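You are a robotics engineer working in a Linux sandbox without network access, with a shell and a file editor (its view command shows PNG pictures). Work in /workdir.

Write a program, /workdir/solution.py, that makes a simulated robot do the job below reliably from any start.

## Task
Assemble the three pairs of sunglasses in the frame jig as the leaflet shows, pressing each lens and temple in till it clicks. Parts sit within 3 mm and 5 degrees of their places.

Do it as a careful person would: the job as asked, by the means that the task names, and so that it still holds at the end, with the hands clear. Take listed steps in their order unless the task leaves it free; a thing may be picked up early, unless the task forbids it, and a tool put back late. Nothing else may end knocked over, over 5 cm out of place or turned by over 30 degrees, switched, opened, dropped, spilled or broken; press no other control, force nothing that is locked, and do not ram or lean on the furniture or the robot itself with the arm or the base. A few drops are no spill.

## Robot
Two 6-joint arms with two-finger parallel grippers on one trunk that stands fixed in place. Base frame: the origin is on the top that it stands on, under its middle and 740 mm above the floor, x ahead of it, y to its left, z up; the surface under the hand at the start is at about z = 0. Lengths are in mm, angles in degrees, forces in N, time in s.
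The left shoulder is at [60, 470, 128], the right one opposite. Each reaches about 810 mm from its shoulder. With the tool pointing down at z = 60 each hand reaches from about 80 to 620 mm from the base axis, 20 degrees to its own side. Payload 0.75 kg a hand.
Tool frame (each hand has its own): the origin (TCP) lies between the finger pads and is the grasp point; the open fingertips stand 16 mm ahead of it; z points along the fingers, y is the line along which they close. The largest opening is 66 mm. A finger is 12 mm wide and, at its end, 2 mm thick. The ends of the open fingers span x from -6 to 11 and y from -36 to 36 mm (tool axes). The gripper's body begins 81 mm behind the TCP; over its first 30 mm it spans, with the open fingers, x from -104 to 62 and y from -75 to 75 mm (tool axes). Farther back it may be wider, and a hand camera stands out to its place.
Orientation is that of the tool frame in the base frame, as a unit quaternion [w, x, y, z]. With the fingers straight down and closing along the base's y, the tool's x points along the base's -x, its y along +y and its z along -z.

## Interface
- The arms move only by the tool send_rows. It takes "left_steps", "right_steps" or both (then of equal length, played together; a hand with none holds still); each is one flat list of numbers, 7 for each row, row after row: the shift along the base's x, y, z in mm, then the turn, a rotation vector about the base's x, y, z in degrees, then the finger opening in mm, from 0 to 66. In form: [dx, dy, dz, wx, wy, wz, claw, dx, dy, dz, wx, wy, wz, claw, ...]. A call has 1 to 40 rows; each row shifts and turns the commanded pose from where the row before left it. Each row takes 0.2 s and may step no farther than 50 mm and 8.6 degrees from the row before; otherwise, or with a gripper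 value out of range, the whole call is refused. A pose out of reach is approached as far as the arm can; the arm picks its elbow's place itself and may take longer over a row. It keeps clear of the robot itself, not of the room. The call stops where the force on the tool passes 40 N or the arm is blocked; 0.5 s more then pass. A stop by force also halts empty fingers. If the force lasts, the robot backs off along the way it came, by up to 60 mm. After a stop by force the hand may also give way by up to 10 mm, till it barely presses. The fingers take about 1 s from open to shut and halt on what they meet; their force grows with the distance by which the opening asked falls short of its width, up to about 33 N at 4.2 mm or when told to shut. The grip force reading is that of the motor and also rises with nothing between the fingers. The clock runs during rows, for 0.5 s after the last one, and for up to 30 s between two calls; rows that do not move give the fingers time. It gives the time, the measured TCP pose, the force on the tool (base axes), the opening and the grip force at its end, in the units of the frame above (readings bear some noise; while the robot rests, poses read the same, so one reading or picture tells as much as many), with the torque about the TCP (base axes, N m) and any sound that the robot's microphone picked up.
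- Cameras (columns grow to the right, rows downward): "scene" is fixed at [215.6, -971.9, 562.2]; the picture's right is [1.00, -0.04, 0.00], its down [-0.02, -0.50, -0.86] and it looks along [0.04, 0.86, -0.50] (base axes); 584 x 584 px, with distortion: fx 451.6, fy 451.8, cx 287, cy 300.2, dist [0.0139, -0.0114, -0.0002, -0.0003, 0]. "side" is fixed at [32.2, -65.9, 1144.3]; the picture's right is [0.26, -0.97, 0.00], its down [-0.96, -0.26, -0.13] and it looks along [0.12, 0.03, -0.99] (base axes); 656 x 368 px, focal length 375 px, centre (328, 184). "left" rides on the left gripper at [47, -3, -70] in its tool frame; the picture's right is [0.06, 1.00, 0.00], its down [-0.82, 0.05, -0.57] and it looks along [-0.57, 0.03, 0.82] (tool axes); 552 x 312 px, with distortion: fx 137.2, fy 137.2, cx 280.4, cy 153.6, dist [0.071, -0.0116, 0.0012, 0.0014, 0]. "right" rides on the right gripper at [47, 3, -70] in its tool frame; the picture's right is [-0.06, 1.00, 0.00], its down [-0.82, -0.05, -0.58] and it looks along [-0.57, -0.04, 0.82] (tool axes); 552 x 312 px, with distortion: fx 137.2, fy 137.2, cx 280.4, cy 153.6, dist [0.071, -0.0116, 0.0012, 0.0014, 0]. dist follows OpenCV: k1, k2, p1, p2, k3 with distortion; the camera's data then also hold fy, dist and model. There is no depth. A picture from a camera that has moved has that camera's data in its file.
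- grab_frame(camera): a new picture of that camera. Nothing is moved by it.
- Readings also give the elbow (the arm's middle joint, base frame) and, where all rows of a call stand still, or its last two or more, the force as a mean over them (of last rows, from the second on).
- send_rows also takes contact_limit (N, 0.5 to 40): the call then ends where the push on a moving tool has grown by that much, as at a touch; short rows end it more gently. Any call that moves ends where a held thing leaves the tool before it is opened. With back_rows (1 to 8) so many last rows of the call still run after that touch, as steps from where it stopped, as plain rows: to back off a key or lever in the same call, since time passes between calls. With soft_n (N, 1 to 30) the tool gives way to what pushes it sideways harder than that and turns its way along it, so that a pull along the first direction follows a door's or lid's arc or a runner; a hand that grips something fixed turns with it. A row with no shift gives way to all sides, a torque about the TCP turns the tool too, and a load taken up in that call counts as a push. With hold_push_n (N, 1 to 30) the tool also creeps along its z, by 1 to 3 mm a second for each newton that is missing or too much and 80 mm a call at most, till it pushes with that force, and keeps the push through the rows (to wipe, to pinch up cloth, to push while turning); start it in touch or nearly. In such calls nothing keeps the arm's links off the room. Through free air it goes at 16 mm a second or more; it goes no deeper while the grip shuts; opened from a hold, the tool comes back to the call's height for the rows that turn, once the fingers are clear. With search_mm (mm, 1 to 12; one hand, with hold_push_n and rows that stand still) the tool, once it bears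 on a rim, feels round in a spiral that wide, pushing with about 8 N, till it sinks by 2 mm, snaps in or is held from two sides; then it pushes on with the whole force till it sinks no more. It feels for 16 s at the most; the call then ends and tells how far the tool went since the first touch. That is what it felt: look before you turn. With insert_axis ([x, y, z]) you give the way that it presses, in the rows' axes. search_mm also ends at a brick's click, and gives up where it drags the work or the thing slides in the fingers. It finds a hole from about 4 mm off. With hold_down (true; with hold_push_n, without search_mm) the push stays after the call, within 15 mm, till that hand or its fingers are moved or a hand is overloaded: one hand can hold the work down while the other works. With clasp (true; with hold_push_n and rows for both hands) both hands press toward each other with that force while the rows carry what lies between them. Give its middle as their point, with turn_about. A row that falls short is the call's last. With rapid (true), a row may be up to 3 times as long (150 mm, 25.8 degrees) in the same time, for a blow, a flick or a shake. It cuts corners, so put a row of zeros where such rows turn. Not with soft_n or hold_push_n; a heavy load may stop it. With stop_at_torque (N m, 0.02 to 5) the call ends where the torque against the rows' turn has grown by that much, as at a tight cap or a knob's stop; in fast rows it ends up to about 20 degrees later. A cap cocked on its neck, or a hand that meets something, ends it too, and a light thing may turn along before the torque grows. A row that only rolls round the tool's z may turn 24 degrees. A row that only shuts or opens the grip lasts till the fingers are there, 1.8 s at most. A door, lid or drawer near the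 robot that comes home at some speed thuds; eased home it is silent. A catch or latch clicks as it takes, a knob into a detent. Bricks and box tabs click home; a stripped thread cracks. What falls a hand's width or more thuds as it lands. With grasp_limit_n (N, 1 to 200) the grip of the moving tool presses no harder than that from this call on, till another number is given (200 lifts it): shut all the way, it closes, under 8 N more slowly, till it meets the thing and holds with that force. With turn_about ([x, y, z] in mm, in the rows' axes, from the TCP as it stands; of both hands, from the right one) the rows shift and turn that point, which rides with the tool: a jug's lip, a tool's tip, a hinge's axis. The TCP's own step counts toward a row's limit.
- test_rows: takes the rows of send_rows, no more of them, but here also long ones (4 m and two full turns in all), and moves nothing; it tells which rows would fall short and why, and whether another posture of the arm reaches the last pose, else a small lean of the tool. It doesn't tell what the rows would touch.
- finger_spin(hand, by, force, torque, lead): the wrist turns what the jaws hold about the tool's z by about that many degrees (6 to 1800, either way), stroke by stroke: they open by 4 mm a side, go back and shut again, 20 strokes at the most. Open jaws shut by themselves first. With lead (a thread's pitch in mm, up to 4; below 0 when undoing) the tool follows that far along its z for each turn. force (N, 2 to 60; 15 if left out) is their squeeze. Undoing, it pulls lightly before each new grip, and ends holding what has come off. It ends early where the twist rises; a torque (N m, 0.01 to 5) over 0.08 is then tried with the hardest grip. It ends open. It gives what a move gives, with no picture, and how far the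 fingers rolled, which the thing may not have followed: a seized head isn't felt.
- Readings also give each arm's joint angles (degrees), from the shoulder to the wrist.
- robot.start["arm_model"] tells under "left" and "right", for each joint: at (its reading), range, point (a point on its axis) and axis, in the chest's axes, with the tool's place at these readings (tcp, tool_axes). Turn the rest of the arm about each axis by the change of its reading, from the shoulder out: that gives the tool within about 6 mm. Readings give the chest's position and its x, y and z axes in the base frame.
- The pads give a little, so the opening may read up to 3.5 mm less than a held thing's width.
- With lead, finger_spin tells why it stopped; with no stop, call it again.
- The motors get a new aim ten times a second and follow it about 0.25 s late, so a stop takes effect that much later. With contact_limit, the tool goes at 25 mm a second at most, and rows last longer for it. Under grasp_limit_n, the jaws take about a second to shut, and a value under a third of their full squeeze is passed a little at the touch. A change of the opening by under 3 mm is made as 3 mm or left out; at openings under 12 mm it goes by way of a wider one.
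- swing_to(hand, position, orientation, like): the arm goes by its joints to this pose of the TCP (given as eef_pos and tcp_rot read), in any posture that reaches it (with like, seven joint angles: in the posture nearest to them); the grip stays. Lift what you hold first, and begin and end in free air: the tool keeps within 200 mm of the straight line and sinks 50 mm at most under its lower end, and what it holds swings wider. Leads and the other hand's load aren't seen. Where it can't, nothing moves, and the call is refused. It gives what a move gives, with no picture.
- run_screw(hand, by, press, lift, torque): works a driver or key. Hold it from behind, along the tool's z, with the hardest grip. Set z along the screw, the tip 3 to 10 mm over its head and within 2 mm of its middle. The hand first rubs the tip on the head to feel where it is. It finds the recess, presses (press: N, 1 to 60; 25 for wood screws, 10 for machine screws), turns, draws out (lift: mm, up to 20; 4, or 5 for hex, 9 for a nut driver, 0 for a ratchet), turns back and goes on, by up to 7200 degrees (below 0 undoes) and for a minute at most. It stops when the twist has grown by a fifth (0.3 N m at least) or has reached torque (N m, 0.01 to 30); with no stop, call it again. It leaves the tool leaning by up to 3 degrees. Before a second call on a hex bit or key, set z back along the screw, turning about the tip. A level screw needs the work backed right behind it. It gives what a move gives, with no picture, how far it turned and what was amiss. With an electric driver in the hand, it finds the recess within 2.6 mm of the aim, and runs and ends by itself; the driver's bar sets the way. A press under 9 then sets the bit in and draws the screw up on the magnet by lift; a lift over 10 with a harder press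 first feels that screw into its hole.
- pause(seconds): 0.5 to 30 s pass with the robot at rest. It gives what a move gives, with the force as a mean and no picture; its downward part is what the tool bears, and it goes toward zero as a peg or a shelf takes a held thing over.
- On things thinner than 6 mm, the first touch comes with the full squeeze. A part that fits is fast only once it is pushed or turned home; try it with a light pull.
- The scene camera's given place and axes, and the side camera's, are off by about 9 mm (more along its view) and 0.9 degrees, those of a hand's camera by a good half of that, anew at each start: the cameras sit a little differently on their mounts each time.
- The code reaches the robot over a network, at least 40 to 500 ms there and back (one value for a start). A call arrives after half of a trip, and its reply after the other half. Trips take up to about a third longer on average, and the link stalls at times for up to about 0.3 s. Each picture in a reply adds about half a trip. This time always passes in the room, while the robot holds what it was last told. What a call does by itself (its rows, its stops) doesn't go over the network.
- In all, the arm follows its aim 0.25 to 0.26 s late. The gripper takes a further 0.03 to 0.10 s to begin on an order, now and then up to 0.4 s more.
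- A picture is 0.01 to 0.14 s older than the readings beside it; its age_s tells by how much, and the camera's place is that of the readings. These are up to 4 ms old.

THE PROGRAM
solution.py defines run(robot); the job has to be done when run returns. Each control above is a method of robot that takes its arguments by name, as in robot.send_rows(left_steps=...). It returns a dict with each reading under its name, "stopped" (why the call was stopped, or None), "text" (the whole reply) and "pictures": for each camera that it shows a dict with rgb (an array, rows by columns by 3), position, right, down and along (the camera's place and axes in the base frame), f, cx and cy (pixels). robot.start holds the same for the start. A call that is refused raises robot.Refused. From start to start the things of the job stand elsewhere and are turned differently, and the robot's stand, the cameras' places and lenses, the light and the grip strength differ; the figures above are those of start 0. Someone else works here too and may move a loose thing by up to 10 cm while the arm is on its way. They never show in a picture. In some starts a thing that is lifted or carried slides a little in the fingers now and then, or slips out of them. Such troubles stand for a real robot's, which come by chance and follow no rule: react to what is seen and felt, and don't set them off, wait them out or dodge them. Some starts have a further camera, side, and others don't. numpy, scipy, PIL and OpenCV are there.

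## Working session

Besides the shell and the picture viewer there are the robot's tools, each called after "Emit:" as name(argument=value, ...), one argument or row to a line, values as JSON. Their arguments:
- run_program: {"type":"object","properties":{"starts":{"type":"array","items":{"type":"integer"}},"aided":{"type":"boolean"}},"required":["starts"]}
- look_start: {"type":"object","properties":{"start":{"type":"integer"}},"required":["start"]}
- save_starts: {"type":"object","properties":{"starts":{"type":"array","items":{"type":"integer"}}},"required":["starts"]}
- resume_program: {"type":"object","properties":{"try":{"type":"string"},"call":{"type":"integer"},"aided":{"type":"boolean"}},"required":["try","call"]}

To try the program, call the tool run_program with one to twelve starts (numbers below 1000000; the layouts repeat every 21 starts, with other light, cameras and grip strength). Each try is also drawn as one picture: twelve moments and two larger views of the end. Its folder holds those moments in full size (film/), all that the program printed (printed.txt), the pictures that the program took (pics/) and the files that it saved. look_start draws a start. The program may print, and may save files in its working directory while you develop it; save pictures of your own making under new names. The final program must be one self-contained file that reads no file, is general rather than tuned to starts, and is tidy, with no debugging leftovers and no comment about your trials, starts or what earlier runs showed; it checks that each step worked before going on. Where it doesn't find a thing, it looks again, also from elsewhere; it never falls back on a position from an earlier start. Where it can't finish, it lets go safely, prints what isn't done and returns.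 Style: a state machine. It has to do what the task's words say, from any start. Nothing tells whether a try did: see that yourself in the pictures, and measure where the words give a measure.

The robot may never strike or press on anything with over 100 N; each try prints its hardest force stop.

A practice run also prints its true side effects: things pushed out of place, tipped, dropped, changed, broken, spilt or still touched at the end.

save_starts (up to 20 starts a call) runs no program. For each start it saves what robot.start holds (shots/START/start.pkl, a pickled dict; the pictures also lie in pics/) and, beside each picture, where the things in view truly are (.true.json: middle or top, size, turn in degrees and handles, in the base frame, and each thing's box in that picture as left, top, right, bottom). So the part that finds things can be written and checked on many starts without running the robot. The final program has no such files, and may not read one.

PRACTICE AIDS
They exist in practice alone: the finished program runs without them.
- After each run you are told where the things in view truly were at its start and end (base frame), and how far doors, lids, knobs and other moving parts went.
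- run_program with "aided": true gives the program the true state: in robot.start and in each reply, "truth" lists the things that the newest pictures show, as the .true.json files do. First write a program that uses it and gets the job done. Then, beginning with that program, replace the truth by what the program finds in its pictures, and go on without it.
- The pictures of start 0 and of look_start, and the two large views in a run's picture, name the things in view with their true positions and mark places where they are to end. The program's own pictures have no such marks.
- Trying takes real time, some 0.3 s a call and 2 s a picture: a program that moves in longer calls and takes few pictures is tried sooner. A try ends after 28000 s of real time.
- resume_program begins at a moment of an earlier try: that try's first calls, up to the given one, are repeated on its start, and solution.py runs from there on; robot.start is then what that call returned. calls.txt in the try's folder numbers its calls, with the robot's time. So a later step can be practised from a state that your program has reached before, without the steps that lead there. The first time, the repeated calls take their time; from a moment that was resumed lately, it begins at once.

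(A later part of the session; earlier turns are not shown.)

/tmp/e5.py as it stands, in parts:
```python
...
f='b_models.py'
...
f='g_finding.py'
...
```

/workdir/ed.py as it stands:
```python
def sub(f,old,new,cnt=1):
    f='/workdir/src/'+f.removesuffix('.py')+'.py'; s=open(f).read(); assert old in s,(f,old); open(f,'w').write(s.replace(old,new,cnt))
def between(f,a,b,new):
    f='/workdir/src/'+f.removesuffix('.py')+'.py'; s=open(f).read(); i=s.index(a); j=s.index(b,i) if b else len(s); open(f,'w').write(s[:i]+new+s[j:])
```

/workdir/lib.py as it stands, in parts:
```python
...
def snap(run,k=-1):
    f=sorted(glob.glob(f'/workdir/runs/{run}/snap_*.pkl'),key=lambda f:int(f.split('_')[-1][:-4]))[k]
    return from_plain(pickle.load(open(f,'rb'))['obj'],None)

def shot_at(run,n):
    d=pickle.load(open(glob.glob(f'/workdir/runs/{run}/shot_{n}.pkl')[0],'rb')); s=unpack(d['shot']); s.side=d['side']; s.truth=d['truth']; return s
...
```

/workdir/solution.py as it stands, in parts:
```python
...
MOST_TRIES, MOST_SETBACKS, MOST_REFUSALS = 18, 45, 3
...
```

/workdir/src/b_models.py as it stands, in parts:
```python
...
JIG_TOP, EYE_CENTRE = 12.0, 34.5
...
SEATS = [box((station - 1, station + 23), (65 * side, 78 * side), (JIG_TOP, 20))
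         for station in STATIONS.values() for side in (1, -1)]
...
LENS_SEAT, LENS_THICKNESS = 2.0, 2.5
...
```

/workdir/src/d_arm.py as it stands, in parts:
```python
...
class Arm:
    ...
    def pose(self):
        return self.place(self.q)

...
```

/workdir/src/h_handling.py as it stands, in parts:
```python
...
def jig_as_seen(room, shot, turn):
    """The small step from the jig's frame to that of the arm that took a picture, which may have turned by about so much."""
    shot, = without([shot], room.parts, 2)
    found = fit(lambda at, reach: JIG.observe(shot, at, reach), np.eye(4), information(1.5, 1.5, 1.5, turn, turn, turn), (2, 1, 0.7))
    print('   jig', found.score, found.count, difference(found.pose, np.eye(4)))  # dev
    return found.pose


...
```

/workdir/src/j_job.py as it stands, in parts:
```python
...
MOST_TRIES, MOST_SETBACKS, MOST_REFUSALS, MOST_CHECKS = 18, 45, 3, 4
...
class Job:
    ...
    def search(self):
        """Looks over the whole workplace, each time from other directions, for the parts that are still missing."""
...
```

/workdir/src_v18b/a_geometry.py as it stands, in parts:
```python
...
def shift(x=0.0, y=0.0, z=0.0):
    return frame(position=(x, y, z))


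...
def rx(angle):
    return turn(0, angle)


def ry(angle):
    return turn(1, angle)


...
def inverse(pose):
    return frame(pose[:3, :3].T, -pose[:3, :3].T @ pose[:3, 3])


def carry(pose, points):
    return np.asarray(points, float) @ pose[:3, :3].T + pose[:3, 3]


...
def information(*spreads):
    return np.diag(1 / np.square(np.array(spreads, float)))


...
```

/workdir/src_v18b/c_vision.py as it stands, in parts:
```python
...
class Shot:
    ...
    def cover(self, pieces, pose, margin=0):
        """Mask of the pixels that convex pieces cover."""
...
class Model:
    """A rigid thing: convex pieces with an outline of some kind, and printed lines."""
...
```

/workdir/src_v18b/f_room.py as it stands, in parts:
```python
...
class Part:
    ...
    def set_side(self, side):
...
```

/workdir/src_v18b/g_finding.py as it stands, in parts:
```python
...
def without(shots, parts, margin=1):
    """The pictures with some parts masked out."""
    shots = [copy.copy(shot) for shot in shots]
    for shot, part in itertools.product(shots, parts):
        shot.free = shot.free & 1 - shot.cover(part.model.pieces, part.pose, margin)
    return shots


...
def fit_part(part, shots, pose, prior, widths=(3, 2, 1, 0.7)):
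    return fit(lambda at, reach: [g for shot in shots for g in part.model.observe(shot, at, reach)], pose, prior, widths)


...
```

```bash
cd /workdir; cat > t110.py <<'E'
from lib import *
import sys,re
_p=print; print=lambda *a,**k:None
for run in sys.argv[1:]:
    job=snap(run); room=job.room
    for p in room.parts: p.set_side(p.side)
    for (kind,c,side),p in job.filled.items():
        if kind=='lens': F=job.filled['front',c,0]; F.model=Model(F.model.pieces+[p.model.pieces[0]+[0,side*EYE_CENTRE,LENS_SEAT]])
    for l in open(f'runs/{run}/dev.txt'):
        m=re.search(r"seating \('front', '(\w+)', 0\) (\[.*?\])",l)
        if not m: continue
        front=job.filled['front',m[1],0]; shots=without([shot_at(run,n) for n in eval(m[2])],[p for p in room.parts if p.kind=='temple'],2)
        for shot in shots:
            shot.free&=1-shot.cover(SEATS,np.eye(4),1); shot.pose=inverse(jig_as_seen(room,shot,1.0))@shot.pose
        starts=[shift(),shift(z=3)@rx(2.6),shift(z=3)@rx(-2.6),shift(5,0,4.5)@ry(-9),shift(-5,0,4.5)@ry(-9)]
        fits=[fit_part(front,shots,front.pose@s,information(2,2,3,3,2,2)) for s in starts]
        rise=lambda f:max((carry(f.pose,(11,66*s,0))-carry(front.pose,(11,66*s,0)))[2] for s in (1,-1))
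        b=max(fits,key=lambda f:f.score); _p(f'{m[1][:3]} {fits[0].score:.2f}/{rise(fits[0]):.1f} best {b.score:.2f}/{rise(b):.1f}',end=' | ')
E
python t110.py 074_start312 075_start312
```

```text
   jig 0.8938582258445965 47 [-0.48  0.06 -0.38  0.08 -0.04  0.06]
   jig 0.8661972766242774 45 [ 0.56 -0.09  0.55 -0.08 -0.27 -0.23]
red 0.96/0.0 best 0.97/-0.0 |    jig 0.8366068112971539 64 [ 0.03 -1.08 -0.35  0.06  0.44 -0.16]
   jig 0.8777993207823306 77 [ 1.4  -0.33 -0.23 -0.03 -0.15 -0.13]
bro 0.96/0.5 best 0.96/0.5 |    jig 0.9195927818719828 60 [-1.1  -0.96  0.21  0.19  0.26 -0.06]
   jig 0.8723698549396947 66 [ 0.8  -0.56 -0.92  0.25 -0.31 -0.4 ]
bla 0.93/7.0 best 0.94/7.1 |    jig 0.9291353158785957 43 [-0.9  -0.73 -0.12  0.02 -0.32  0.05]
   jig 0.8218058489477287 45 [ 0.92 -0.25  0.71  0.05 -0.42 -0.18]
red 0.92/-0.7 best 0.96/1.5 |    jig 0.863655979283703 65 [-0.16 -0.56  0.21  0.12  0.3  -0.41]
   jig 0.8925413529170559 75 [ 1.69 -0.6   0.26 -0.02 -0.09 -0.01]
bro 0.96/0.6 best 0.97/0.9 |    jig 0.882572101005257 71 [-1.14 -1.34  0.8   0.    0.12 -0.12]
   jig 0.8671614041709175 63 [ 0.56 -0.52 -0.8   0.43 -0.27 -0.46]
bla 0.89/6.9 best 0.91/6.9 |    jig 0.9103323475245677 45 [-1.08 -0.35 -0.48  0.14 -0.   -0.09]
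   jig 0.8789907601432416 42 [ 1.48 -0.23  0.38 -0.01 -0.43 -0.26]
red 0.95/-0.6 best 0.97/-0.6 |    jig 0.8517041990283107 52 [-0.17 -0.86 -0.09  0.01  0.45 -0.27]
   jig 0.9006316906771484 76 [ 1.99 -0.03 -0.18  0.02  0.07 -0.04]
bro 0.97/0.4 best 0.99/0.4 |    jig 0.8671779607412795 67 [-0.98 -0.59  0.43  0.14  0.33 -0.23]
   jig 0.8810204741628899 61 [ 0.51 -0.55 -1.04  0.04  0.   -0.09]
bla 0.91/4.5 best 0.96/7.2 |    jig 0.9061210177942134 43 [-0.75 -0.25 -0.41  0.04 -0.17  0.07]
   jig 0.8167653315545085 44 [ 1.13 -0.3   0.53  0.11 -0.38 -0.24]
red 0.95/0.1 best 0.95/1.4 |    jig 0.8487445005866502 61 [-0.13 -0.59 -0.31  0.12  0.44 -0.26]
   jig 0.8982202175173675 75 [ 1.23  0.05 -0.18  0.    0.02 -0.05]
bro 0.96/0.5 best 0.98/0.6 |    jig 0.7816379514164762 78 [-1.02 -1.09  0.16  0.26  0.18 -0.49]
   jig 0.8712363245824051 65 [ 0.69 -0.51 -1.12  0.24 -0.26 -0.3 ]
bla 0.94/5.6 best 0.98/7.7 |    jig 0.9034086980022359 46 [-0.45 -0.12 -0.3   0.03 -0.21 -0.03]
   jig 0.8276282389532503 41 [ 1.45 -0.18  0.67  0.16 -0.38 -0.23]
red 0.95/-0.4 best 0.95/-0.4 |    jig 0.8428962759692471 71 [-1.06 -0.43 -0.2   0.01  0.1  -0.28]
   jig 0.8819632553495232 74 [ 1.81 -0.05 -0.44  0.08  0.09 -0.07]
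bro 0.97/0.0 best 0.98/0.4 |    jig 0.8861744815189334 62 [-1.12 -1.01  0.35  0.13  0.19 -0.12]
   jig 0.8710873994487823 74 [ 0.74 -0.   -0.75  0.18 -0.17 -0.3 ]
bla 0.97/6.8 best 0.98/6.8 |    jig 0.9262925942637137 41 [-0.77 -0.22 -0.41  0.01 -0.09  0.06]
   jig 0.8689939832877167 46 [ 0.98 -0.66  0.69  0.02 -0.09 -0.39]
red 0.95/0.4 best 0.95/0.4 |    jig 0.8275312506653835 72 [-0.38 -0.53 -0.48  0.03  0.37 -0.34]
   jig 0.9030844127873419 74 [ 1.52  0.18 -0.27  0.02 -0.   -0.05]
bro 0.98/0.5 best 0.98/0.5 |    jig 0.8466530689398786 75 [-1.18 -1.13  0.71  0.21  0.22 -0.22]
   jig 0.8787492912624157 56 [ 0.42 -0.33 -1.27  0.09 -0.2  -0.15]
bla 0.98/0.6 best 0.98/0.6 |    jig 0.8992156834664728 40 [-0.89 -0.39 -0.27 -0.08 -0.05  0.  ]
   jig 0.8396391374406161 44 [ 1.34 -0.17  0.4   0.03 -0.34 -0.32]
red 0.91/0.4 best 0.95/0.3 |    jig 0.8656399765641937 67 [ 0.55 -1.15 -0.16  0.07  0.51 -0.19]
   jig 0.8912155886029274 83 [ 2.28  0.49  0.89  0.12 -0.17 -0.34]
bro 0.80/1.1 best 0.91/7.6 |    jig 0.8730166095084124 69 [-1.01 -1.08  0.34  0.31  0.34 -0.18]
   jig 0.8819276681623178 75 [ 1.22 -0.29 -0.81  0.06 -0.21 -0.31]
bla 0.98/0.2 best 0.98/0.6 |    jig 0.9196645130565322 40 [-0.62 -0.33 -0.39  0.06 -0.18 -0.  ]
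   jig 0.8381635644683301 44 [ 1.51 -0.37  0.38 -0.03 -0.35 -0.2 ]
red 0.95/-0.3 best 0.95/2.0 |    jig 0.8556116644392061 57 [-0.47 -0.75 -0.54  0.04  0.26 -0.17]
   jig 0.9078178308292163 77 [ 1.65 -0.13 -0.2   0.03  0.05 -0.03]
bro 0.96/6.8 best 0.96/6.7 |    jig 0.8492597261952861 71 [-0.83 -0.83  0.58  0.1   0.26 -0.1 ]
   jig 0.8699425593852065 77 [ 1.01 -0.21 -0.82 -0.   -0.03 -0.27]
bla 0.98/0.7 best 0.98/2.8 |    jig 0.8463778638117778 51 [-0.54 -0.48 -0.4   0.04 -0.11  0.01]
   jig 0.8558144238592453 42 [ 0.84 -0.28  0.45  0.01  0.06 -0.28]
red 0.96/-0.4 best 0.96/2.1 |    jig 0.8227459573232245 80 [-0.14 -0.88 -0.44  0.15  0.39 -0.15]
   jig 0.8977584292855539 75 [ 1.47  0.   -0.41  0.01  0.05 -0.  ]
bro 0.94/6.3 best 0.94/6.9 |    jig 0.803060684043012 79 [-0.9  -1.04  0.62  0.11  0.18 -0.03]
   jig 0.876169707136324 68 [ 0.78 -0.42 -0.59  0.35 -0.2  -0.23]
bla 0.96/0.3 best 0.96/0.3 |    jig 0.9158795912050299 39 [-1.06 -0.7  -0.21  0.07 -0.18 -0.02]
   jig 0.8306125151676015 48 [ 0.93 -0.55  0.76 -0.1  -0.21 -0.37]
red 0.97/-0.9 best 0.98/-0.7 |    jig 0.856780884205294 70 [-1.08 -0.64 -0.11 -0.01 -0.01 -0.11]
   jig 0.9025456538416552 69 [ 1.53 -0.24 -0.41 -0.02 -0.01 -0.11]
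bro 0.99/0.4 best 0.99/0.4 |    jig 0.8324499350312127 78 [-0.99 -1.35  0.82  0.07  0.14 -0.05]
   jig 0.8447294371268663 47 [ 0.79 -0.47 -0.96 -0.06 -0.09 -0.12]
bla 0.98/0.9 best 0.98/3.1 |    jig 0.9006558633548348 42 [-0.66 -0.87  0.06 -0.1  -0.24  0.12]
   jig 0.8400990021790953 44 [ 1.13 -0.06  0.7  -0.   -0.4  -0.2 ]
red 0.94/0.6 best 0.98/0.4 |    jig 0.8891095793431568 52 [-0.35 -0.61 -0.52  0.04  0.33 -0.2 ]
   jig 0.9047478577239677 79 [ 1.87 -0.25 -0.4  -0.05  0.02 -0.06]
bro 0.95/0.1 best 0.96/0.2 |    jig 0.8614204808600628 72 [-1.12 -0.77  0.26  0.48  0.49 -0.33]
   jig 0.8677744535527795 72 [ 0.38 -0.53 -1.05  0.47 -0.2  -0.57]
bla 0.95/0.6 best 0.98/2.5 |    jig 0.9006545519279138 41 [-0.75 -0.26 -0.48  0.01 -0.22  0.01]
   jig 0.8384204183607431 44 [ 1.45  0.06  1.02  0.08 -0.27 -0.26]
red 0.93/0.3 best 0.95/0.4 |    jig 0.8763828309054051 62 [-0.3  -0.91 -0.36  0.01  0.34 -0.16]
   jig 0.9025636999541209 83 [ 1.1   0.01  0.36  0.02 -0.18 -0.27]
bro 0.94/0.7 best 0.97/2.7 |    jig 0.8430346719853578 67 [-0.84 -0.99  0.41  0.05  0.3  -0.07]
   jig 0.8849029143769352 72 [ 1.12 -0.01 -0.54  0.15 -0.13 -0.25]
bla 0.96/7.7 best 0.97/7.8 |    jig 0.8836051835545458 44 [-0.7  -0.13 -0.54 -0.04 -0.   -0.02]
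   jig 0.8258583046681748 46 [ 1.41 -0.55  0.51  0.09 -0.33 -0.3 ]
red 0.93/-0.1 best 0.95/0.1 |    jig 0.856891210150526 52 [-0.08 -1.06 -0.39  0.02  0.32 -0.03]
   jig 0.8992140349706983 75 [ 0.95 -0.32 -0.22 -0.01 -0.16 -0.18]
bro 0.95/0.7 best 0.96/2.1 |    jig 0.8345216049732515 74 [-1.01 -0.78  0.45  0.2   0.27 -0.14]
   jig 0.8717084676858434 65 [ 0.43 -0.5  -1.04  0.19  0.01 -0.18]
bla 0.98/0.5 best 0.98/0.5 |    jig 0.9054533251416811 44 [-0.81 -0.72 -0.17 -0.   -0.17 -0.02]
   jig 0.7801431352853506 46 [ 1.33 -0.18  0.45  0.03 -0.35 -0.19]
red 0.94/0.1 best 0.95/2.2 |    jig 0.8623298786608701 68 [-0.76 -0.61 -0.5   0.09  0.2  -0.1 ]
   jig 0.8781981758845254 75 [ 1.62 -0.24 -0.06  0.02 -0.06 -0.09]
bro 0.49/3.7 best 0.97/8.1 |    jig 0.8661229384421598 50 [-1.27 -0.68  0.46  0.12  0.21 -0.15]
   jig 0.8695221641570541 58 [ 0.66 -0.52 -1.24  0.05 -0.2  -0.15]
bla 0.98/1.1 best 0.98/1.2 |    jig 0.9006908232824529 42 [-0.89 -0.41 -0.34 -0.07 -0.11  0.05]
   jig 0.8344160523205089 43 [ 1.13  0.05  0.56 -0.08 -0.41 -0.26]
red 0.94/-0.6 best 0.94/-0.6 |    jig 0.8706727691658122 61 [-0.28 -1.04 -0.25  0.05  0.39 -0.08]
   jig 0.8949291137129101 75 [ 1.06 -1.01 -0.53 -0.33 -0.23  0.  ]
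bro 0.95/1.0 best 0.97/0.9 |    jig 0.8534550845264608 71 [-1.02 -0.81  0.45  0.18  0.27 -0.16]
   jig 0.8927974190242498 72 [ 0.87 -0.22 -0.87  0.13 -0.21 -0.32]
bla 0.97/0.2 best 0.97/2.0 | 
```

```bash
cd /workdir && ls src && wc -l src/* && grep -n "def measure_seating" -A48 src/h_handling.py && cat hook.py | head -5; cat snap.txt; cat mk.py
```

```text
a_geometry.py
b_models.py
c_vision.py
d_arm.py
e_calibration.py
f_room.py
g_finding.py
h_handling.py
i_planning.py
j_job.py
   140 src/a_geometry.py
   151 src/b_models.py
   298 src/c_vision.py
   338 src/d_arm.py
    91 src/e_calibration.py
   186 src/f_room.py
   234 src/g_finding.py
   137 src/h_handling.py
   239 src/i_planning.py
   633 src/j_job.py
  2447 total
67:def measure_seating(room, front, shots):
68-    """Fits a front that may lie in its seats or on their walls; each picture is first aligned with the jig."""
69-    shots = without(shots, [part for part in room.parts if part.kind == "temple"], 2)
70-    for shot in shots:
71-        shot.free &= 1 - shot.cover(SEATS, np.eye(4), 1)
72-        shot.pose = inverse(jig_as_seen(room, shot, 1.0)) @ shot.pose
73-    starts = [shift(), shift(z=3) @ rx(2.6), shift(z=3) @ rx(-2.6), shift(5, 0, 4.5) @ ry(-9), shift(-5, 0, 4.5) @ ry(-9)]
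74-    fits = [fit_part(front, shots, front.pose @ start, information(2, 2, 3, 3, 2, 2)) for start in starts]
75-    return max(fits, key=lambda found: found.score)
76-
77-
78-def held_within(tool, pose, spreads):
79-    """Prior for the pose of a held part, from its spreads about the pads in the tool's axes."""
80-    axes, lever = tool[:3, :3], pose[:3, 3] - carry(tool, PADS)
81-    steps = np.block([[axes, np.radians(np.cross(axes.T, lever)).T], [np.zeros((3, 3)), axes]]) * spreads
82-    return np.linalg.inv(steps @ steps.T)
83-
84-
85-def measure_load(room, arm, settled):
86-    """Measures how a part sits between the fingers. Once settled, it is taken to have slid only if that shows clearly."""
87-    shot, part = arm.look(), arm.load
88-    shots, pose = without([shot], [other for other in room.parts if other is not part]), shot.tool @ inverse(arm.grip)
89-    found = fit_part(part, shots, pose, held_within(shot.tool, pose, [2, 0.6, 2, 2, 4, 2]), (6, 4, 2, 1, 0.7))
90-    still = fit_part(part, shots, pose, held_within(shot.tool, pose, [0.2, 0.1, 0.2, 0.2, 0.4, 0.2]), (1.5, 1, 0.7))
91-    print('   in hand', shot.n, found.score, still.score, found.count, arm.opening, difference(inverse(shot.tool) @ found.pose, inverse(arm.grip)))  # dev
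92-    part.quality = max(found.score, still.score)
93-    if still.score > found.score - 0.1 * (settled or part.kind == "lens"):
94-        found = still
95-    arm.grip, part.pose = inverse(found.pose) @ shot.tool, found.pose
96-    return shot
97-
98-
99-def jig_as_seen(room, shot, turn):
100-    """The small step from the jig's frame to that of the arm that took a picture, which may have turned by about so much."""
101-    shot, = without([shot], room.parts, 2)
102-    found = fit(lambda at, reach: JIG.observe(shot, at, reach), np.eye(4), information(1.5, 1.5, 1.5, turn, turn, turn), (2, 1, 0.7))
103-    print('   jig', found.score, found.count, difference(found.pose, np.eye(4)))  # dev
104-    return found.pose
105-
106-
107-def register(room, shot, front):
108-    """The small step from the jig's frame to that of the arm that took a picture of a seated front."""
109-    shot, = without([shot], [part for part in room.parts if part.kind == "temple" or not part.done], 2)
110-    shot.free &= 1 - shot.cover(SEATS, np.eye(4), 1)
111-    found = fit_part(front, [shot], front.pose, information(1.5, 1.5, 1.2, 0.3, 0.3, 0.3))
112-    print('   front', shot.n, found.score, found.count, difference(found.pose, front.pose))  # dev
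113-    if found.score < 0.5:
114-        front.known, front.looks = False, 0
115-        raise Setback("the front is not seen in its seat")
globals()['MOST_SETBACKS']=12
for a in job.room.arms: a.command=a.read_pose; a.claw=a.opening
def misplace(job,colour,side,dx):
    room=job.room; t=job.filled['temple',colour,side]; m=move_to_standing(room,t); arm,held=m.arm,m.grip.held
    room.park(arm.other); arm.claw=22; room.go(arm,t.pose@held@shift(z=-35)); tool=jig_as_seen(room,arm.look(),.5)@t.pose@held
/workdir/v/067_start312.pkl
"""mk.py: dev build of solution.py; 'final' = sources only, dev lines stripped"""
import sys,glob,re
src='\n\n'.join(open(f).read() for f in sorted(glob.glob('/workdir/src/*.py')))
if sys.argv[1:]==['final']:
    src=''.join(l for l in src.splitlines(True) if not l.rstrip().endswith('# dev')); src=re.sub(r'\n{4,}','\n\n\n',src)
else:
    for f in ['harness.py','p_plain.py']+(sys.argv[1:] or ['p_run.py']): src+='\n\n'+open('/workdir/'+f).read()
compile(src,'solution.py','exec'); open('/workdir/solution.py','w').write(src)
```

```bash
cd /workdir && cat src/j_job.py
```

```text
# ---------------------------------------------------------------- the job, as a state machine

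PLACES = ([("front", colour, 0) for colour in STATIONS]
          + [(kind, colour, side) for kind in ("lens", "temple") for side in (1, -1) for colour in STATIONS])
FRAME_REDNESS = {"red": 1.7, "brown": 0.98, "black": 0.57}
REDNESS = {"front": FRAME_REDNESS, "temple": FRAME_REDNESS, "lens": {"red": 0.52, "brown": 1.15, "black": 0.1}}
SQUEEZE = {"front": 200, "lens": 12, "temple": 200}
MOST_TRIES, MOST_SETBACKS, MOST_REFUSALS, MOST_CHECKS = 18, 45, 3, 4
STRETCHED, RIDING = 25.0, 3.2
FEELERS, LEVEL = np.array([(0, 13, 0), (9, 0, 0), (0, -13, 0), (-9, 0, 0)]), 0.08
PLUG_TWIST = {1: 2.0, -1: -1.6}
PLUG_AIMS = [(-0.1, -0.4), (-0.1, -0.4), (-0.3, -0.8), (0.2, -0.7), (-0.5, -0.4), (0, 0), (-0.4, -1.1), (0.4, -0.2)]


def name(place):
    kind, colour, side = place
    return f"the {colour} pair's {['', 'left ', 'right '][side]}{kind}"


def station(colour):
    return shift(STATIONS[colour], 0, JIG_TOP)


def identify(parts, places):
    """Gives the places of one kind to the parts whose colour and hand suit them best."""
    gains = np.zeros((len(parts), len(places)))
    for (row, part), (column, (kind, colour, side)) in itertools.product(enumerate(parts), enumerate(places)):
        misfit = abs(part.redness - REDNESS[kind][colour]) / (0.4 if kind == "lens" else 0.3 * REDNESS[kind][colour])
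        gains[row, column] = (misfit < 1) * (3 - 2 * misfit + side * part.leftness + part.quality)
    owners = {}
    for row, column in zip(*linear_sum_assignment(gains.clip(0), maximize=True)):
        part, (_, colour, side) = parts[row], places[column]
        if gains[row, column] > 0:
            owners[places[column]], part.colour = part, colour
            if side == -part.side:
                part.pose = twin(part).pose
                part.set_side(side)
    return owners


class Job:
    """Each state is a method that does one step, checks it, and returns the next state."""

    def __init__(self, robot):
        self.robot, self.room = robot, Room([Arm(robot, "left"), Arm(robot, "right")])
        self.filled, self.tries = {}, dict.fromkeys(PLACES, 0)
        self.uncalibrated, self.unseated, self.setbacks = list(self.room.arms), [], []
        self.searches = self.checks = 0
        self.place = self.part = self.move = None

    def run(self, state):
        while state != self.finish:
            print(state.__name__.upper(), 't', self.robot.t, 'cpu', time.process_time())  # dev
            try:
                state = state()
            except Exception as trouble:
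                print('SETBACK', trouble, traceback.format_exc().split('\n')[-6:-4] if isinstance(trouble, Setback) else traceback.format_exc())  # dev
                self.setbacks.append(trouble)
                state = self.recover if len(self.setbacks) < MOST_SETBACKS + 5 else self.finish
        self.finish()

    # ------------------------------------------------------------ getting to know the workplace

    def prepare(self):
        """Raises both hands and calibrates each arm on the jig.

        A stretched arm is first bent in one long swing, since small moves can take its elbow through to the wrong side.
        """
        room = self.room
        for arm in room.arms:
            arm.anchor(70 if arm.q[2] < STRETCHED else 0)
            if arm.pose[2, 3] < 200:
                arm.travel([arm.reach(raised(arm.pose, 200 - arm.pose[2, 3]))])
        while self.uncalibrated:
            arm = self.uncalibrated[0]
            room.park(arm.other)
            calibrate(room, arm)
            self.uncalibrated.pop(0)
            if self.uncalibrated:
                arm.other.mount = arm.mount
        return self.search

    def search(self):
        """Looks over the whole workplace, each time from other directions, for the parts that are still missing."""
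        room, shots = self.room, []
        self.searches += 1
        for arm in room.arms[::-1]:
            room.park(arm.other)
            shots += survey(room, arm, (70, 0, 35, -35)[self.searches % 4])
        print('survey', [shot.n for shot in shots])  # dev
        room.fixtures.update(find_fixtures(shots))
        shots = screened(shots, room.fixtures)
        if not room.parts and "tray" in room.fixtures:
            room.parts = [Part("lens", room.fixtures["tray"][0] @ shift(x, y, POST_TOP), int(np.sign(y))) for x, y, _ in POSTS]
            for lens in room.parts:
                lens.leftness = lens.side
        if self.place is not None and self.place[0] == "lens":
            self.gather(Part("lens", None, self.place[2], self.place[1]), 1, shots)
        for kind, count in (("front", 3), ("temple", 6), ("temple", 6)):
            self.gather(Part(kind), count - sum(part.kind == kind and part.colour != "none" for part in room.parts), shots)
        return self.choose

    def gather(self, shape, count, shots):
        """Takes note of so many more parts of a shape, as far as the pictures show them."""
        room = self.room
        if count > 0:
            shots = without_flanks(shots, room.fixtures) if shape.kind == "temple" else shots
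            found = spot(shape, without(shots, room.hiding(shape) if shape.kind == "lens" else room.parts), room.relief())
            print('   spotted', shape.kind, [(round(part.quality, 2), *part.middle.round().tolist()) for part in found[:count + 1]])  # dev
            room.parts += [part for part in found if part.quality > LIKELY[shape.kind] and overlap(part, room.parts) < 0.8][:count]

    def inspect(self):
        """Looks at a part from close by and from several sides; looks around if it is not where it was."""
        room, part = self.room, self.part
        part.looks += 1
        astray = part.kind == "lens" and abs(part.leftness) < 0.5
        arms = room.arms[::1 if part.middle[1] > (20 if part.kind == "front" else 120) else -1]
        shots = close_ups(room, arms, part.points, *{"front": (130, 3), "lens": (125, 2 + 2 * astray), "temple": (115, 4)}[part.kind])
        others, floor, before = room.hiding(part), room.relief(), part.middle
        shots, part.quality = without(screened(shots, room.fixtures), others), 0
        if part.kind == "temple":
            shots = without_flanks(shots, room.fixtures)
        if shots:
            examine(part, shots, floor)
            print('   inspect', part, [shot.n for shot in shots], part.quality, part.middle, 'moved', norm(part.middle - before))  # dev
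            if part.quality < (CERTAIN if part.kind == "temple" else SURE[part.kind]):
                area = [np.clip([middle - 170, middle + 170], *limits) for middle, limits in zip(part.middle, WORKPLACE)]
                lost = part.quality < SURE[part.kind]
                part.prefer([found for found in spot(part, shots, floor, area, 4)
                             if overlap(found, others) < 0.8 and (lost or overlap(found, [part]) > 0.3)])
            if part.quality < CERTAIN and (astray or part.kind == "temple"):
                part.prefer([examine(variant, shots, floor) for variant in variants(part)])
        if part.quality > (SURE if part.looks < 2 else LIKELY)[part.kind] and norm(part.middle - before) < 25:
            part.known, part.redness = True, redness(part, shots)
            if astray or part.kind == "temple":
                part.leftness += leftness(part, shots)
            print('   known', part.redness, part.leftness, part.face)  # dev
        elif part.quality < LIKELY[part.kind] - 0.08 or part.looks > 3:
            room.parts.remove(part)
        return self.choose

    # ------------------------------------------------------------ deciding

    def goal(self, place):
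        """Where a part is brought before it is pressed home, and the front that takes it."""
        kind, colour, side = place
        if kind == "front":
            return station(colour), None
        front = self.filled["front", colour, 0]
        if kind == "lens":
            return front.pose @ shift(0, side * EYE_CENTRE, RIM_TOP), front
        return front.pose @ shift(*SOCKET_MOUTH * [1, side, 1]) @ rz(PLUG_TWIST[side]), front

    def open_places(self):
        """The places of the leaflet's current step that are still to be filled."""
        places = [place for place in PLACES if place not in self.filled and self.tries[place] < MOST_TRIES
                  and (place[0] == "front" or ("front", place[1], 0) in self.filled)]
        return [place for place in places if place[0] == places[0][0]]

    def choose(self):
        """Picks the next thing to do."""
        snapshot(self.robot, self)  # dev
        room = self.room
        self.place, self.move = None, None
        for arm in room.arms:
            arm.clicked = False
        if len(self.setbacks) >= MOST_SETBACKS:
            return self.finish
        for place in [place for place, part in self.filled.items() if not part.known]:
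            self.filled.pop(place).done = False
        unknown = [part for part in room.loose if not part.known]
        if unknown:
            self.part = max(unknown, key=lambda part: (part.kind == "front", part.kind == "lens", part.quality))
            return self.inspect
        places = self.open_places()
        if not places:
            return self.verify if self.checks < MOST_CHECKS else self.finish
        kind = places[0][0]
        parts = [part for part in room.loose if part.kind == kind]
        for part in parts:
            part.colour = "none"
        owners = identify(parts, [place for place in PLACES if place[0] == kind and place not in self.filled])
        for place, part in owners.items():
            if kind == "front" and place in places and is_seated(part.pose, station(place[1])):
                return self.fill(place, part)
        if kind == "front":
            places.sort(key=lambda place: len(lying_over(carry(station(place[1]), front_spine()),
                                                         [part for part in room.loose if part is not owners.get(place)], 13, -FAR)))
        elif kind == "temple":
            places = ([place for place in places if place in owners and owners[place].upside_down]
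                      + [place for place in places if place[2] == places[0][2]])
        self.place = min(places, key=lambda place: self.tries[place] // 4)
        if self.place not in owners:
            self.tries[self.place] += 2
            return self.search
        self.part = owners[self.place]
        return self.plan

    def plan(self):
        """Finds a grip for the chosen part; if there is none, or others are in the way, something is set aside first."""
        room, part = self.room, self.part
        goal, front = self.goal(self.place)
        if is_upright_at(part, goal):
            self.tries[self.place] += MOST_TRIES // MOST_REFUSALS
            return self.take_standing
        in_eye = (part.kind == "lens" and not part.upside_down and part.refusals < MOST_REFUSALS
                  and norm(difference(part.pose, goal) * [1, 1, 0, 0, 0, 0.4]) < 7)
        if in_eye:
            part.pose = raised(goal, -1)
        move = best_move(room, part, "turn over") if part.upside_down else best_move(room, part, "assemble", goal, front)
        move = move or best_move(room, part, "set aside")
        self.tries[self.place] += 1
        if move is None:
            part.known = False
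            raise Setback(f"{name(self.place)} cannot be gripped")
        if in_eye:
            self.move = move
            return self.ease_in
        self.move = first_move(room, move)
        print('   for', name(self.place), ':', self.move.purpose, self.move.part, self.move.part.middle, self.move.arm.side, 'cost', self.move.cost, 'open', self.move.grip.opening, self.move.grip.held[:3, 3], self.move.grip.held[:3, 2], [str(b) for b in self.move.blockers])  # dev
        return self.pick

    def fill(self, place, part):
        self.filled[place], part.done, part.known = part, True, True
        print('DONE', name(place))  # dev
        return self.choose

    # ------------------------------------------------------------ taking and laying down

    def pick(self):
        """Looks at the part once more from right above, takes it, and lifts it."""
        room, move = self.room, self.move
        part, arm, grip = move.part, move.arm, move.grip
        room.park(arm.other)
        arm.claw = grip.opening
        room.go(arm, backed(part.pose @ grip.taking, 28))
        shots = without(screened([arm.look()], room.fixtures), room.hiding(part))
        found = fit_part(part, shots, part.pose, information(1.5, 1.5, 1, 1, 1, 1))
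        print('   hover', shots[0].n, found.score, found.count, difference(found.pose, part.pose))  # dev
        if found.score < 0.5 and part.looks < 3:
            part.known = False
            raise Setback(f"a {part.kind} is no longer where it was")
        part.pose, part.known, part.refusals, part.looks = found.pose, False, 0, 0
        tool = part.pose @ grip.taking
        tips, play = carry(tool, finger_skin(grip.opening)), (grip.opening - grip.width) / 6.5
        if (tips[:, 2] - room.relief()(tips)).min() < 2.5:
            arm.descend(backed(tool, 9), PADS, play)
            arm.glide(tool, 4, np.array([0, 0, -2.5]))
        else:
            arm.lower(tool, PADS, 9, play, 4)
        print('   down', carry(arm.pose, PADS) - carry(tool, PADS), (tips[:, 2] - room.relief()(tips)).min())  # dev
        edgewise = self.grasp(arm, part, grip)
        held = by_faces(grip.held) if edgewise else grip.held
        arm.load, arm.grip = part, held @ shift(*(inverse(tool) @ arm.pose)[:3, 3] * [1, 0, 1])
        for pose in way_up(room, arm):
            arm.glide(pose, 8)
        self.check_load(arm, False)
        if edgewise or (part.kind == "temple" and part.quality < 0.6):
            return self.set_down
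        if move.purpose == "assemble":
            return {"front": self.seat, "lens": self.lay_in, "temple": self.plug_in}[part.kind]
        if move.purpose == "turn over":
            return self.hand_over if part.kind == "temple" else self.tip_over
        return self.set_down

    def grasp(self, arm, part, grip):
        """Shuts the fingers on a part; tells whether it is a temple that has turned on edge between them."""
        arm.shut(SQUEEZE[part.kind])
        print('   shut', arm.opening)  # dev
        edgewise = part.kind == "temple" and EMPTY < arm.opening < TEMPLE_THICKNESS
        if not edgewise and abs(arm.opening - grip.width) > (3.5 if part.kind == "lens" else 2.3):
            arm.relax()
            self.let_go(arm, max(grip.opening, arm.opening + 8))
            raise Setback(f"the fingers did not get hold of a {part.kind}")
        return edgewise

    def check_load(self, arm, settled=True):
        if arm.opening < EMPTY:
            raise Setback(f"a {arm.load.kind} has slipped from the fingers")
        return measure_load(self.room, arm, settled)

    @staticmethod
< truncated lines 283-346 >
....grip, inverse(arm.grip)[:3, 3]
        arm.lower(raised(tool, 8), middle, 6, 1.2)
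        arm.glide(tool, 3, np.array([0, 0, -4.0]))
        print('   seat', difference(arm.pose @ inverse(arm.grip), seen))  # dev
        arm.relax()
        self.let_go(arm, arm.opening + 10)
        front.pose = goal
        return self.choose

    def lay_in(self):
        """Lowers a lens over its eye till the fingertips are just clear of the rim, and lets it go.

        A lens that stirs in the fingers on its way down, or meets the rim too soon, is raised and measured anew.
        """
        room, arm = self.room, self.move.arm
        lens, (eye, front) = arm.load, self.goal(self.place)
        for last in (False, False, True):
            clear_of_rim = first_reached(arm, [raised(eye @ arm.grip, height) for height in (70, 55)])
            if clear_of_rim is not None:
                room.go(arm, clear_of_rim)
                self.check_load(arm)
            room.go(arm, raised(eye @ arm.grip, 30))
            goal, opening = register(room, self.check_load(arm), front) @ eye, arm.opening
            tool, middle = goal @ arm.grip, inverse(arm.grip)[:3, 3]
            tool = raised(tool, goal[2, 3] - carry(tool, finger_skin(opening))[:, 2].min() + 2.2)
            short = arm.lower(tool, middle, 8, 0.8)
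            if last or (short < 1.5 and abs(arm.opening - opening) < 0.1):
                break
            print('   anew', short, arm.opening - opening)  # dev
            arm.glide(raised(arm.pose, 25), 8)
        print('   laid', difference(arm.pose @ inverse(arm.grip), goal), carry(arm.pose, finger_skin(arm.opening))[:, 2].min() - goal[2, 3])  # dev
        arm.set_claw(arm.opening + 3.3, 4)
        self.let_go(arm, arm.opening + 5)
        lens.pose, lens.known = raised(goal, -1), True
        arm.set_claw(0, 5)
        return self.press

    def on_lens(self):
        """Tool pose with the shut fingertips on the middle of the current lens, if that lies level in its eye."""
        lens = self.move.part
        held, middle = lens.pose @ self.move.grip.held, carry(lens.pose, (-1, 0, LENS_THICKNESS))
        return pinch(middle, heading(-held[:3, 0]), -np.degrees(np.arcsin(held[2, 0])), True)

    def ease_in(self):
        """Feels whether a lens lies level in its eye; if it does not, strokes it in from its high side."""
        room, arm, tool = self.room, self.move.arm, self.on_lens()
        if norm(difference(arm.pose, tool)[:3]) > 50:
            room.park(arm.other)
            room.go(arm, raised(tool, 30))
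        arm.set_claw(0, 5)
        for force in (5, 6, 7):
            spots = np.array([arm.feel(shift(*step) @ raised(tool, -1)) for step in FEELERS * [1, self.place[2], 1]])
            slope = np.linalg.lstsq(np.c_[spots[:, :2], np.ones(len(spots))], spots[:, 2], rcond=None)[0] * [1, 1, 0]
            print('   felt', slope * 100, spots[:, 2] - carry(tool, PADS)[2], self.peek())  # dev
            if norm(slope) < LEVEL:
                break
            arm.stroke(shift(*unit(slope) * [9, 15, 0]) @ tool, -8 * unit(slope), force)
            print('   stroked', self.peek())  # dev
        return self.press

    def press(self):
        """Presses the middle of a lens with the shut fingers till it clicks."""
        arm, lens, tool = self.move.arm, self.move.part, self.on_lens()
        arm.descend(raised(tool, 6), PADS, 2.5)
        arm.glide(raised(tool, -2), 3, np.zeros(3))
        for _ in arm.pressing(4, 32 if lens.refusals else 24):
            print('   F', _, carry(arm.pose, PADS) - carry(tool, PADS), arm.reply[arm.side + '_force'], arm.clicked)  # dev
            if not arm.clicked and carry(arm.pose, PADS)[2] < carry(tool, PADS)[2] - 4.5:
                lens.known, lens.leftness = False, 0.0
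                raise Setback("a lens has missed its eye")
        if not arm.clicked:
            arm.lift_off(20)
        if arm.clicked:
            return self.withdraw
        lens.refusals += 1
        print('   refused', self.peek())  # dev
        if lens.refusals < MOST_REFUSALS:
            return self.ease_in
        lens.known, lens.leftness = False, 0.0
        raise Setback("a lens does not click")

    def plug_in(self):
        """Steers a temple's plug into its socket under both cameras' eyes and pushes it till it clicks."""
        room, arm = self.room, self.move.arm
        temple, (socket, front) = arm.load, self.goal(self.place)
        room.go(arm, raised(socket @ arm.grip, 30))
        self.check_load(arm)
        arm.other.claw = OPEN
        mouth, watch = socket, watch_point(room, arm.other, socket)
        if watch is not None:
            room.go(arm.other, watch)
        for aside in PLUG_AIMS:
            tip = inverse(arm.grip)[:3, 3]
            arm.descend(raised(mouth @ arm.grip, 12), tip)
            arm.sink(tip, mouth[:3, 3] + [0, 0, 7])
            mouth = measure_plug(room, arm, front, watch is not None) @ socket
            print('   leftness', temple.leftness)  # dev
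            if watch is not None and temple.leftness * temple.side < 0:
                raise Setback("the temple belongs to the other side")
            if self.find_socket(arm, mouth, mouth[:3, 3] + [*aside, 0]) and self.push_home(arm, mouth):
                return self.withdraw
            if arm.opening < EMPTY:
                raise Setback("the fingers have slid off a temple")
            arm.glide(raised(arm.pose, 9), 3)
            arm.glide(raised(mouth @ arm.grip, 28))
            self.check_load(arm)
        raise Setback("the temple did not click")

    @staticmethod
    def find_socket(arm, mouth, aim):
        """Brings the plug to an aim in the socket's mouth and starts it in; tells whether it got there."""
        tip, miss = inverse(arm.grip)[:3, 3], difference(mouth, arm.load.pose)
        print('   over', miss)  # dev
        if norm(miss[:2]) > 2.5 or norm(miss[3:5]) > 2.5 or abs(miss[5]) > 2:
            return False
        miss = arm.sink(tip, aim + [0, 0, 1.2])
        print('   mouth', miss)  # dev
        if norm(miss[:2]) > 0.8:
            return False
        for _ in range(3):
            miss = aim - carry(arm.pose, tip)
            if miss[2] < 2:
                arm.inch(tip, np.r_[miss[:2] * (miss[2] < -0.3), -1.5], (1, 1, 0.6), False)
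                print('   in', carry(arm.pose, tip) - mouth[:3, 3])  # dev
        return True

    @staticmethod
    def push_home(arm, mouth):
        """Pushes lightly till the plug has sunk in, and only then hard; tells whether it clicked."""
        def is_in():
            return 2 < mouth[2, 3] - (arm.pose @ inverse(arm.grip))[2, 3] < PLUG_LENGTH + 2.5

        for _ in range(3):
            for force in arm.pressing(3):
                print('   F', force, difference(arm.pose @ inverse(arm.grip), mouth), arm.reply[arm.side + '_force'], arm.opening, arm.clicked)  # dev
                if force >= 6 and not is_in():
                    break
            if arm.clicked:
                break
            arm.relax()
            if not is_in():
                break
        return arm.clicked

    def take_standing(self):
        """Takes hold, from outside, of a temple that stands in its socket; then sets it upright and pushes it home.

        If it is fast already, its end of the front is lifted off the seat's wall and lowered into the seat.
        """
        room, temple, (socket, _) = self.room, self.part, self.goal(self.place)
        self.move = move_to_standing(room, temple)
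        arm, held = self.move.arm, self.move.grip.held
        room.park(arm.other)
        arm.claw = self.move.grip.opening
        room.go(arm, temple.pose @ held @ shift(z=-35))
        shot, = without([arm.look()], [part for part in room.parts if part.kind == "temple" and part is not temple])
        seen = jig_as_seen(room, shot, 0.5)
        found = fit_part(temple, [shot], seen @ temple.pose, information(1.5, 1, 1.5, 2, 5, 2), (8, 6, 4, 2, 1, 0.7))
        print('   standing', shot.n, found.score, found.count, difference(found.pose, seen @ temple.pose))  # dev
        if found.score < 0.55:
            if not temple.done:
                temple.pose, temple.known = fallen(temple, temple.pose, room.relief()), False
            raise Setback("a temple does not stand in its socket")
        arm.glide(found.pose @ held @ shift(z=-12))
        arm.glide(found.pose @ held, 3)
        arm.shut(SQUEEZE["temple"])
        print('   shut', arm.opening, difference(arm.pose, found.pose @ held))  # dev
        arm.load, arm.grip, temple.pose = temple, inverse(found.pose) @ arm.pose, found.pose
        if arm.opening < EMPTY:
            raise Setback("the fingers did not get hold of a standing temple")
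        goal = seen @ raised(socket, -PLUG_LENGTH)
        if temple.done:
            arm.glide(raised(arm.pose, 5), 2)
            arm.glide(raised(goal, 13) @ rx(3 * temple.side) @ arm.grip, 2)
            print('   lifted', difference(arm.pose @ inverse(arm.grip), goal))  # dev
            arm.sink(inverse(arm.grip)[:3, 3], goal[:3, 3] + [0, 0, 3])
            print('   sunk', difference(arm.pose @ inverse(arm.grip), goal))  # dev
        arm.glide(goal @ arm.grip, 2, np.array([0, 0, -2.0]))
        print('   down', difference(arm.pose @ inverse(arm.grip), goal))  # dev
        if not (temple.done or self.push_home(arm, seen @ socket)):
            raise Setback("a temple does not click")
        return self.withdraw

    def withdraw(self):
        """Takes the hand off a lens or a temple that has clicked."""
        arm, part, (goal, front) = self.move.arm, self.move.part, self.goal(self.place)
        arm.relax()
        if part.kind == "temple":
            self.let_go(arm, 20, shift(z=-40))
            part.pose = raised(goal, -PLUG_LENGTH)
        else:
            arm.glide(raised(arm.pose, 30), 8)
            part.pose = raised(goal, LENS_SEAT - RIM_TOP)
            front.model = Model(front.model.pieces + [carry(inverse(front.pose) @ part.pose, part.model.pieces[0])])
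        return self.fill(self.place, part)

    # ------------------------------------------------------------ setbacks and the end

    def verify(self):
        """Looks at each pair from both sides; an end that rides on its seat's wall is put back by its temple."""
        room, self.checks = self.room, self.checks + 1
        fronts = {place: part for place, part in self.filled.items() if place[0] == "front"}
        shots = [side_views(room, arm, fronts.values()) for arm in room.arms]
        self.unseated = []
        for (place, front), *views in zip(fronts.items(), *shots):
            found = measure_seating(room, front, sum(views, []))
            rises = {side: (carry(found.pose, (11, 66 * side, 0)) - carry(front.pose, (11, 66 * side, 0)))[2] for side in (1, -1)}
            print('   seating', place, [shot.n for shot in sum(views, [])], found.score, found.count, difference(found.pose, front.pose), rises)  # dev
            handle = "temple", place[1], max(rises, key=rises.get)
            if found.score < 0.5 or max(rises.values()) > RIDING:
                self.unseated.append(place)
                if found.score > 0.5 and handle in self.filled:
                    self.place, self.part = handle, self.filled[handle]
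                    self.part.pose = found.pose @ inverse(front.pose) @ raised(self.goal(handle)[0], -PLUG_LENGTH)
        return self.take_standing if self.place is not None and self.checks < MOST_CHECKS else self.finish

    def recover(self):
        """Gets clear, notes what has been dropped, and lays down what is still held."""
        if self.uncalibrated:
            return self.prepare
        if self.move is not None and self.move.arm.clicked and self.move.purpose == "assemble" and self.move.part.kind != "front":
            return self.withdraw
        room = self.room
        for arm in room.arms:
            arm.set_claw(arm.claw)
            if arm.load is not None and self.is_in_socket(arm):
                temple, (socket, _) = arm.load, self.goal(self.place)
                arm.relax()
                self.let_go(arm, 0 if arm.opening < EMPTY else 20, shift(z=-40))
                temple.pose, temple.known = raised(socket, -PLUG_LENGTH / 2), True
            if arm.load is not None and arm.opening < EMPTY:
                part, arm.load = arm.load, None
                part.pose, part.leftness = fallen(part, arm.pose @ inverse(arm.grip), room.relief()), np.clip(part.leftness, -0.04, 0.04)
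            if room.gauge(arm)(arm.body(arm.q)).min() < 10:
                arm.glide(raised(arm.pose, 20), 8)
        holders = [arm for arm in room.arms if arm.load is not None]
        if holders:
            room.park(holders[0].other)
            return self.set_down
        return self.choose if self.searches else self.search

    def is_in_socket(self, arm):
        """Whether an arm's load is a temple whose plug is in its socket, or was about to be as it left the fingers."""
        if self.place is None or self.place[0] != "temple":
            return False
        socket, _ = self.goal(self.place)
        plugged = (arm.pose @ inverse(arm.grip))[2, 3] < socket[2, 3] - 2
        return is_upright_at(arm.load, socket) and (plugged or arm.opening < EMPTY)

    def finish(self):
        """Lets go of what could not be laid down, takes the hands away, and tells what is not done."""
        for arm in self.room.arms:
            try:
                if arm.load is not None:
                    below = self.room.gauge(arm)(arm.body(arm.q)).min()
                    while below > 3:
                        arm.glide(raised(arm.pose, -below))
                        below = self.room.gauge(arm)(arm.body(arm.q)).min()
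                    self.let_go(arm, arm.opening + 10)
                self.room.park(arm)
            except Exception as trouble:
                print(f"The {arm.side} hand could not be taken away: {trouble}.")
        missing = [name(place) for place in PLACES if place not in self.filled or place in self.unseated]
        print("Not done: " + ", ".join(missing) + "." if missing else "All three pairs are assembled.")
        if self.setbacks:
            print("Setbacks on the way: " + "; ".join(dict.fromkeys(map(str, self.setbacks))) + ".")


def is_seated(pose, goal):
    miss = difference(pose, goal)
    print('   seated?', miss) if norm(miss[:2]) < 10 else None  # dev
    return norm(miss[:2]) < 2.5 and miss[2] < 1.8 and norm(miss[3:]) < 2.5


def is_upright_at(part, socket):
    return part.kind == "temple" and norm(difference(part.pose, socket)) < 18


def fallen(part, pose, floor):
    """A guess at where a part lies that has fallen from a pose."""
    middle = carry(pose, part.spine).mean(0)
    rest = rz(heading(pose[:3, 2])) @ lying(part.side, WORKING_FACE) if part.kind == "temple" else rz(heading(pose[:3, 0]))
    return shift(*middle[:2], floor(middle)) @ rest


def run(robot):
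    job = Job(robot)
    job.run(job.prepare)
```

```bash
cd /workdir && python - <<'E'
from ed import sub
sub('h_handling','''    """Fits a front that may lie in its seats or on their walls; each picture is first aligned with the jig."""''','''    """Fits a front that lies in its seats, unless lying on their walls fits clearly better.

    Each picture is first aligned with the jig.
    """''')
sub('h_handling','''    return max(fits, key=lambda found: found.score)


def held_within''','''    best = max(fits, key=lambda found: found.score)
    return best if best.score > fits[0].score + 0.06 else fits[0]


def held_within''')
sub('j_job','MOST_TRIES, MOST_SETBACKS, MOST_REFUSALS, MOST_CHECKS = 18, 45, 3, 4','MOST_TRIES, MOST_SETBACKS, MOST_REFUSALS, MOST_CHECKS = 18, 45, 3, 5')
E
rm -f snap.txt; echo "globals()['MOST_SETBACKS']=20" > hook.py; python mk.py final; cp solution.py final_076.py; cp -r src src_v19; wc solution.py; grep -n "dev\b\|print(\|snapshot\|traceback\|peek\|import " solution.py; python -m pyflakes solution.py 2>&1 | head
```

```text
  2420  14937 119999 solution.py
1:import copy
2:import itertools
4:import cv2
5:import numpy as np
6:from scipy.optimize import least_squares, linear_sum_assignment
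7:from scipy.sparse.csgraph import dijkstra
8:from scipy.spatial import cKDTree
9:from scipy.spatial.transform import Rotation
2395:                print(f"The {arm.side} hand could not be taken away: {trouble}.")
2397:        print("Not done: " + ", ".join(missing) + "." if missing else "All three pairs are assembled.")
2399:            print("Setbacks on the way: " + "; ".join(dict.fromkeys(map(str, self.setbacks))) + ".")
python3.13: No module named pyflakes
```

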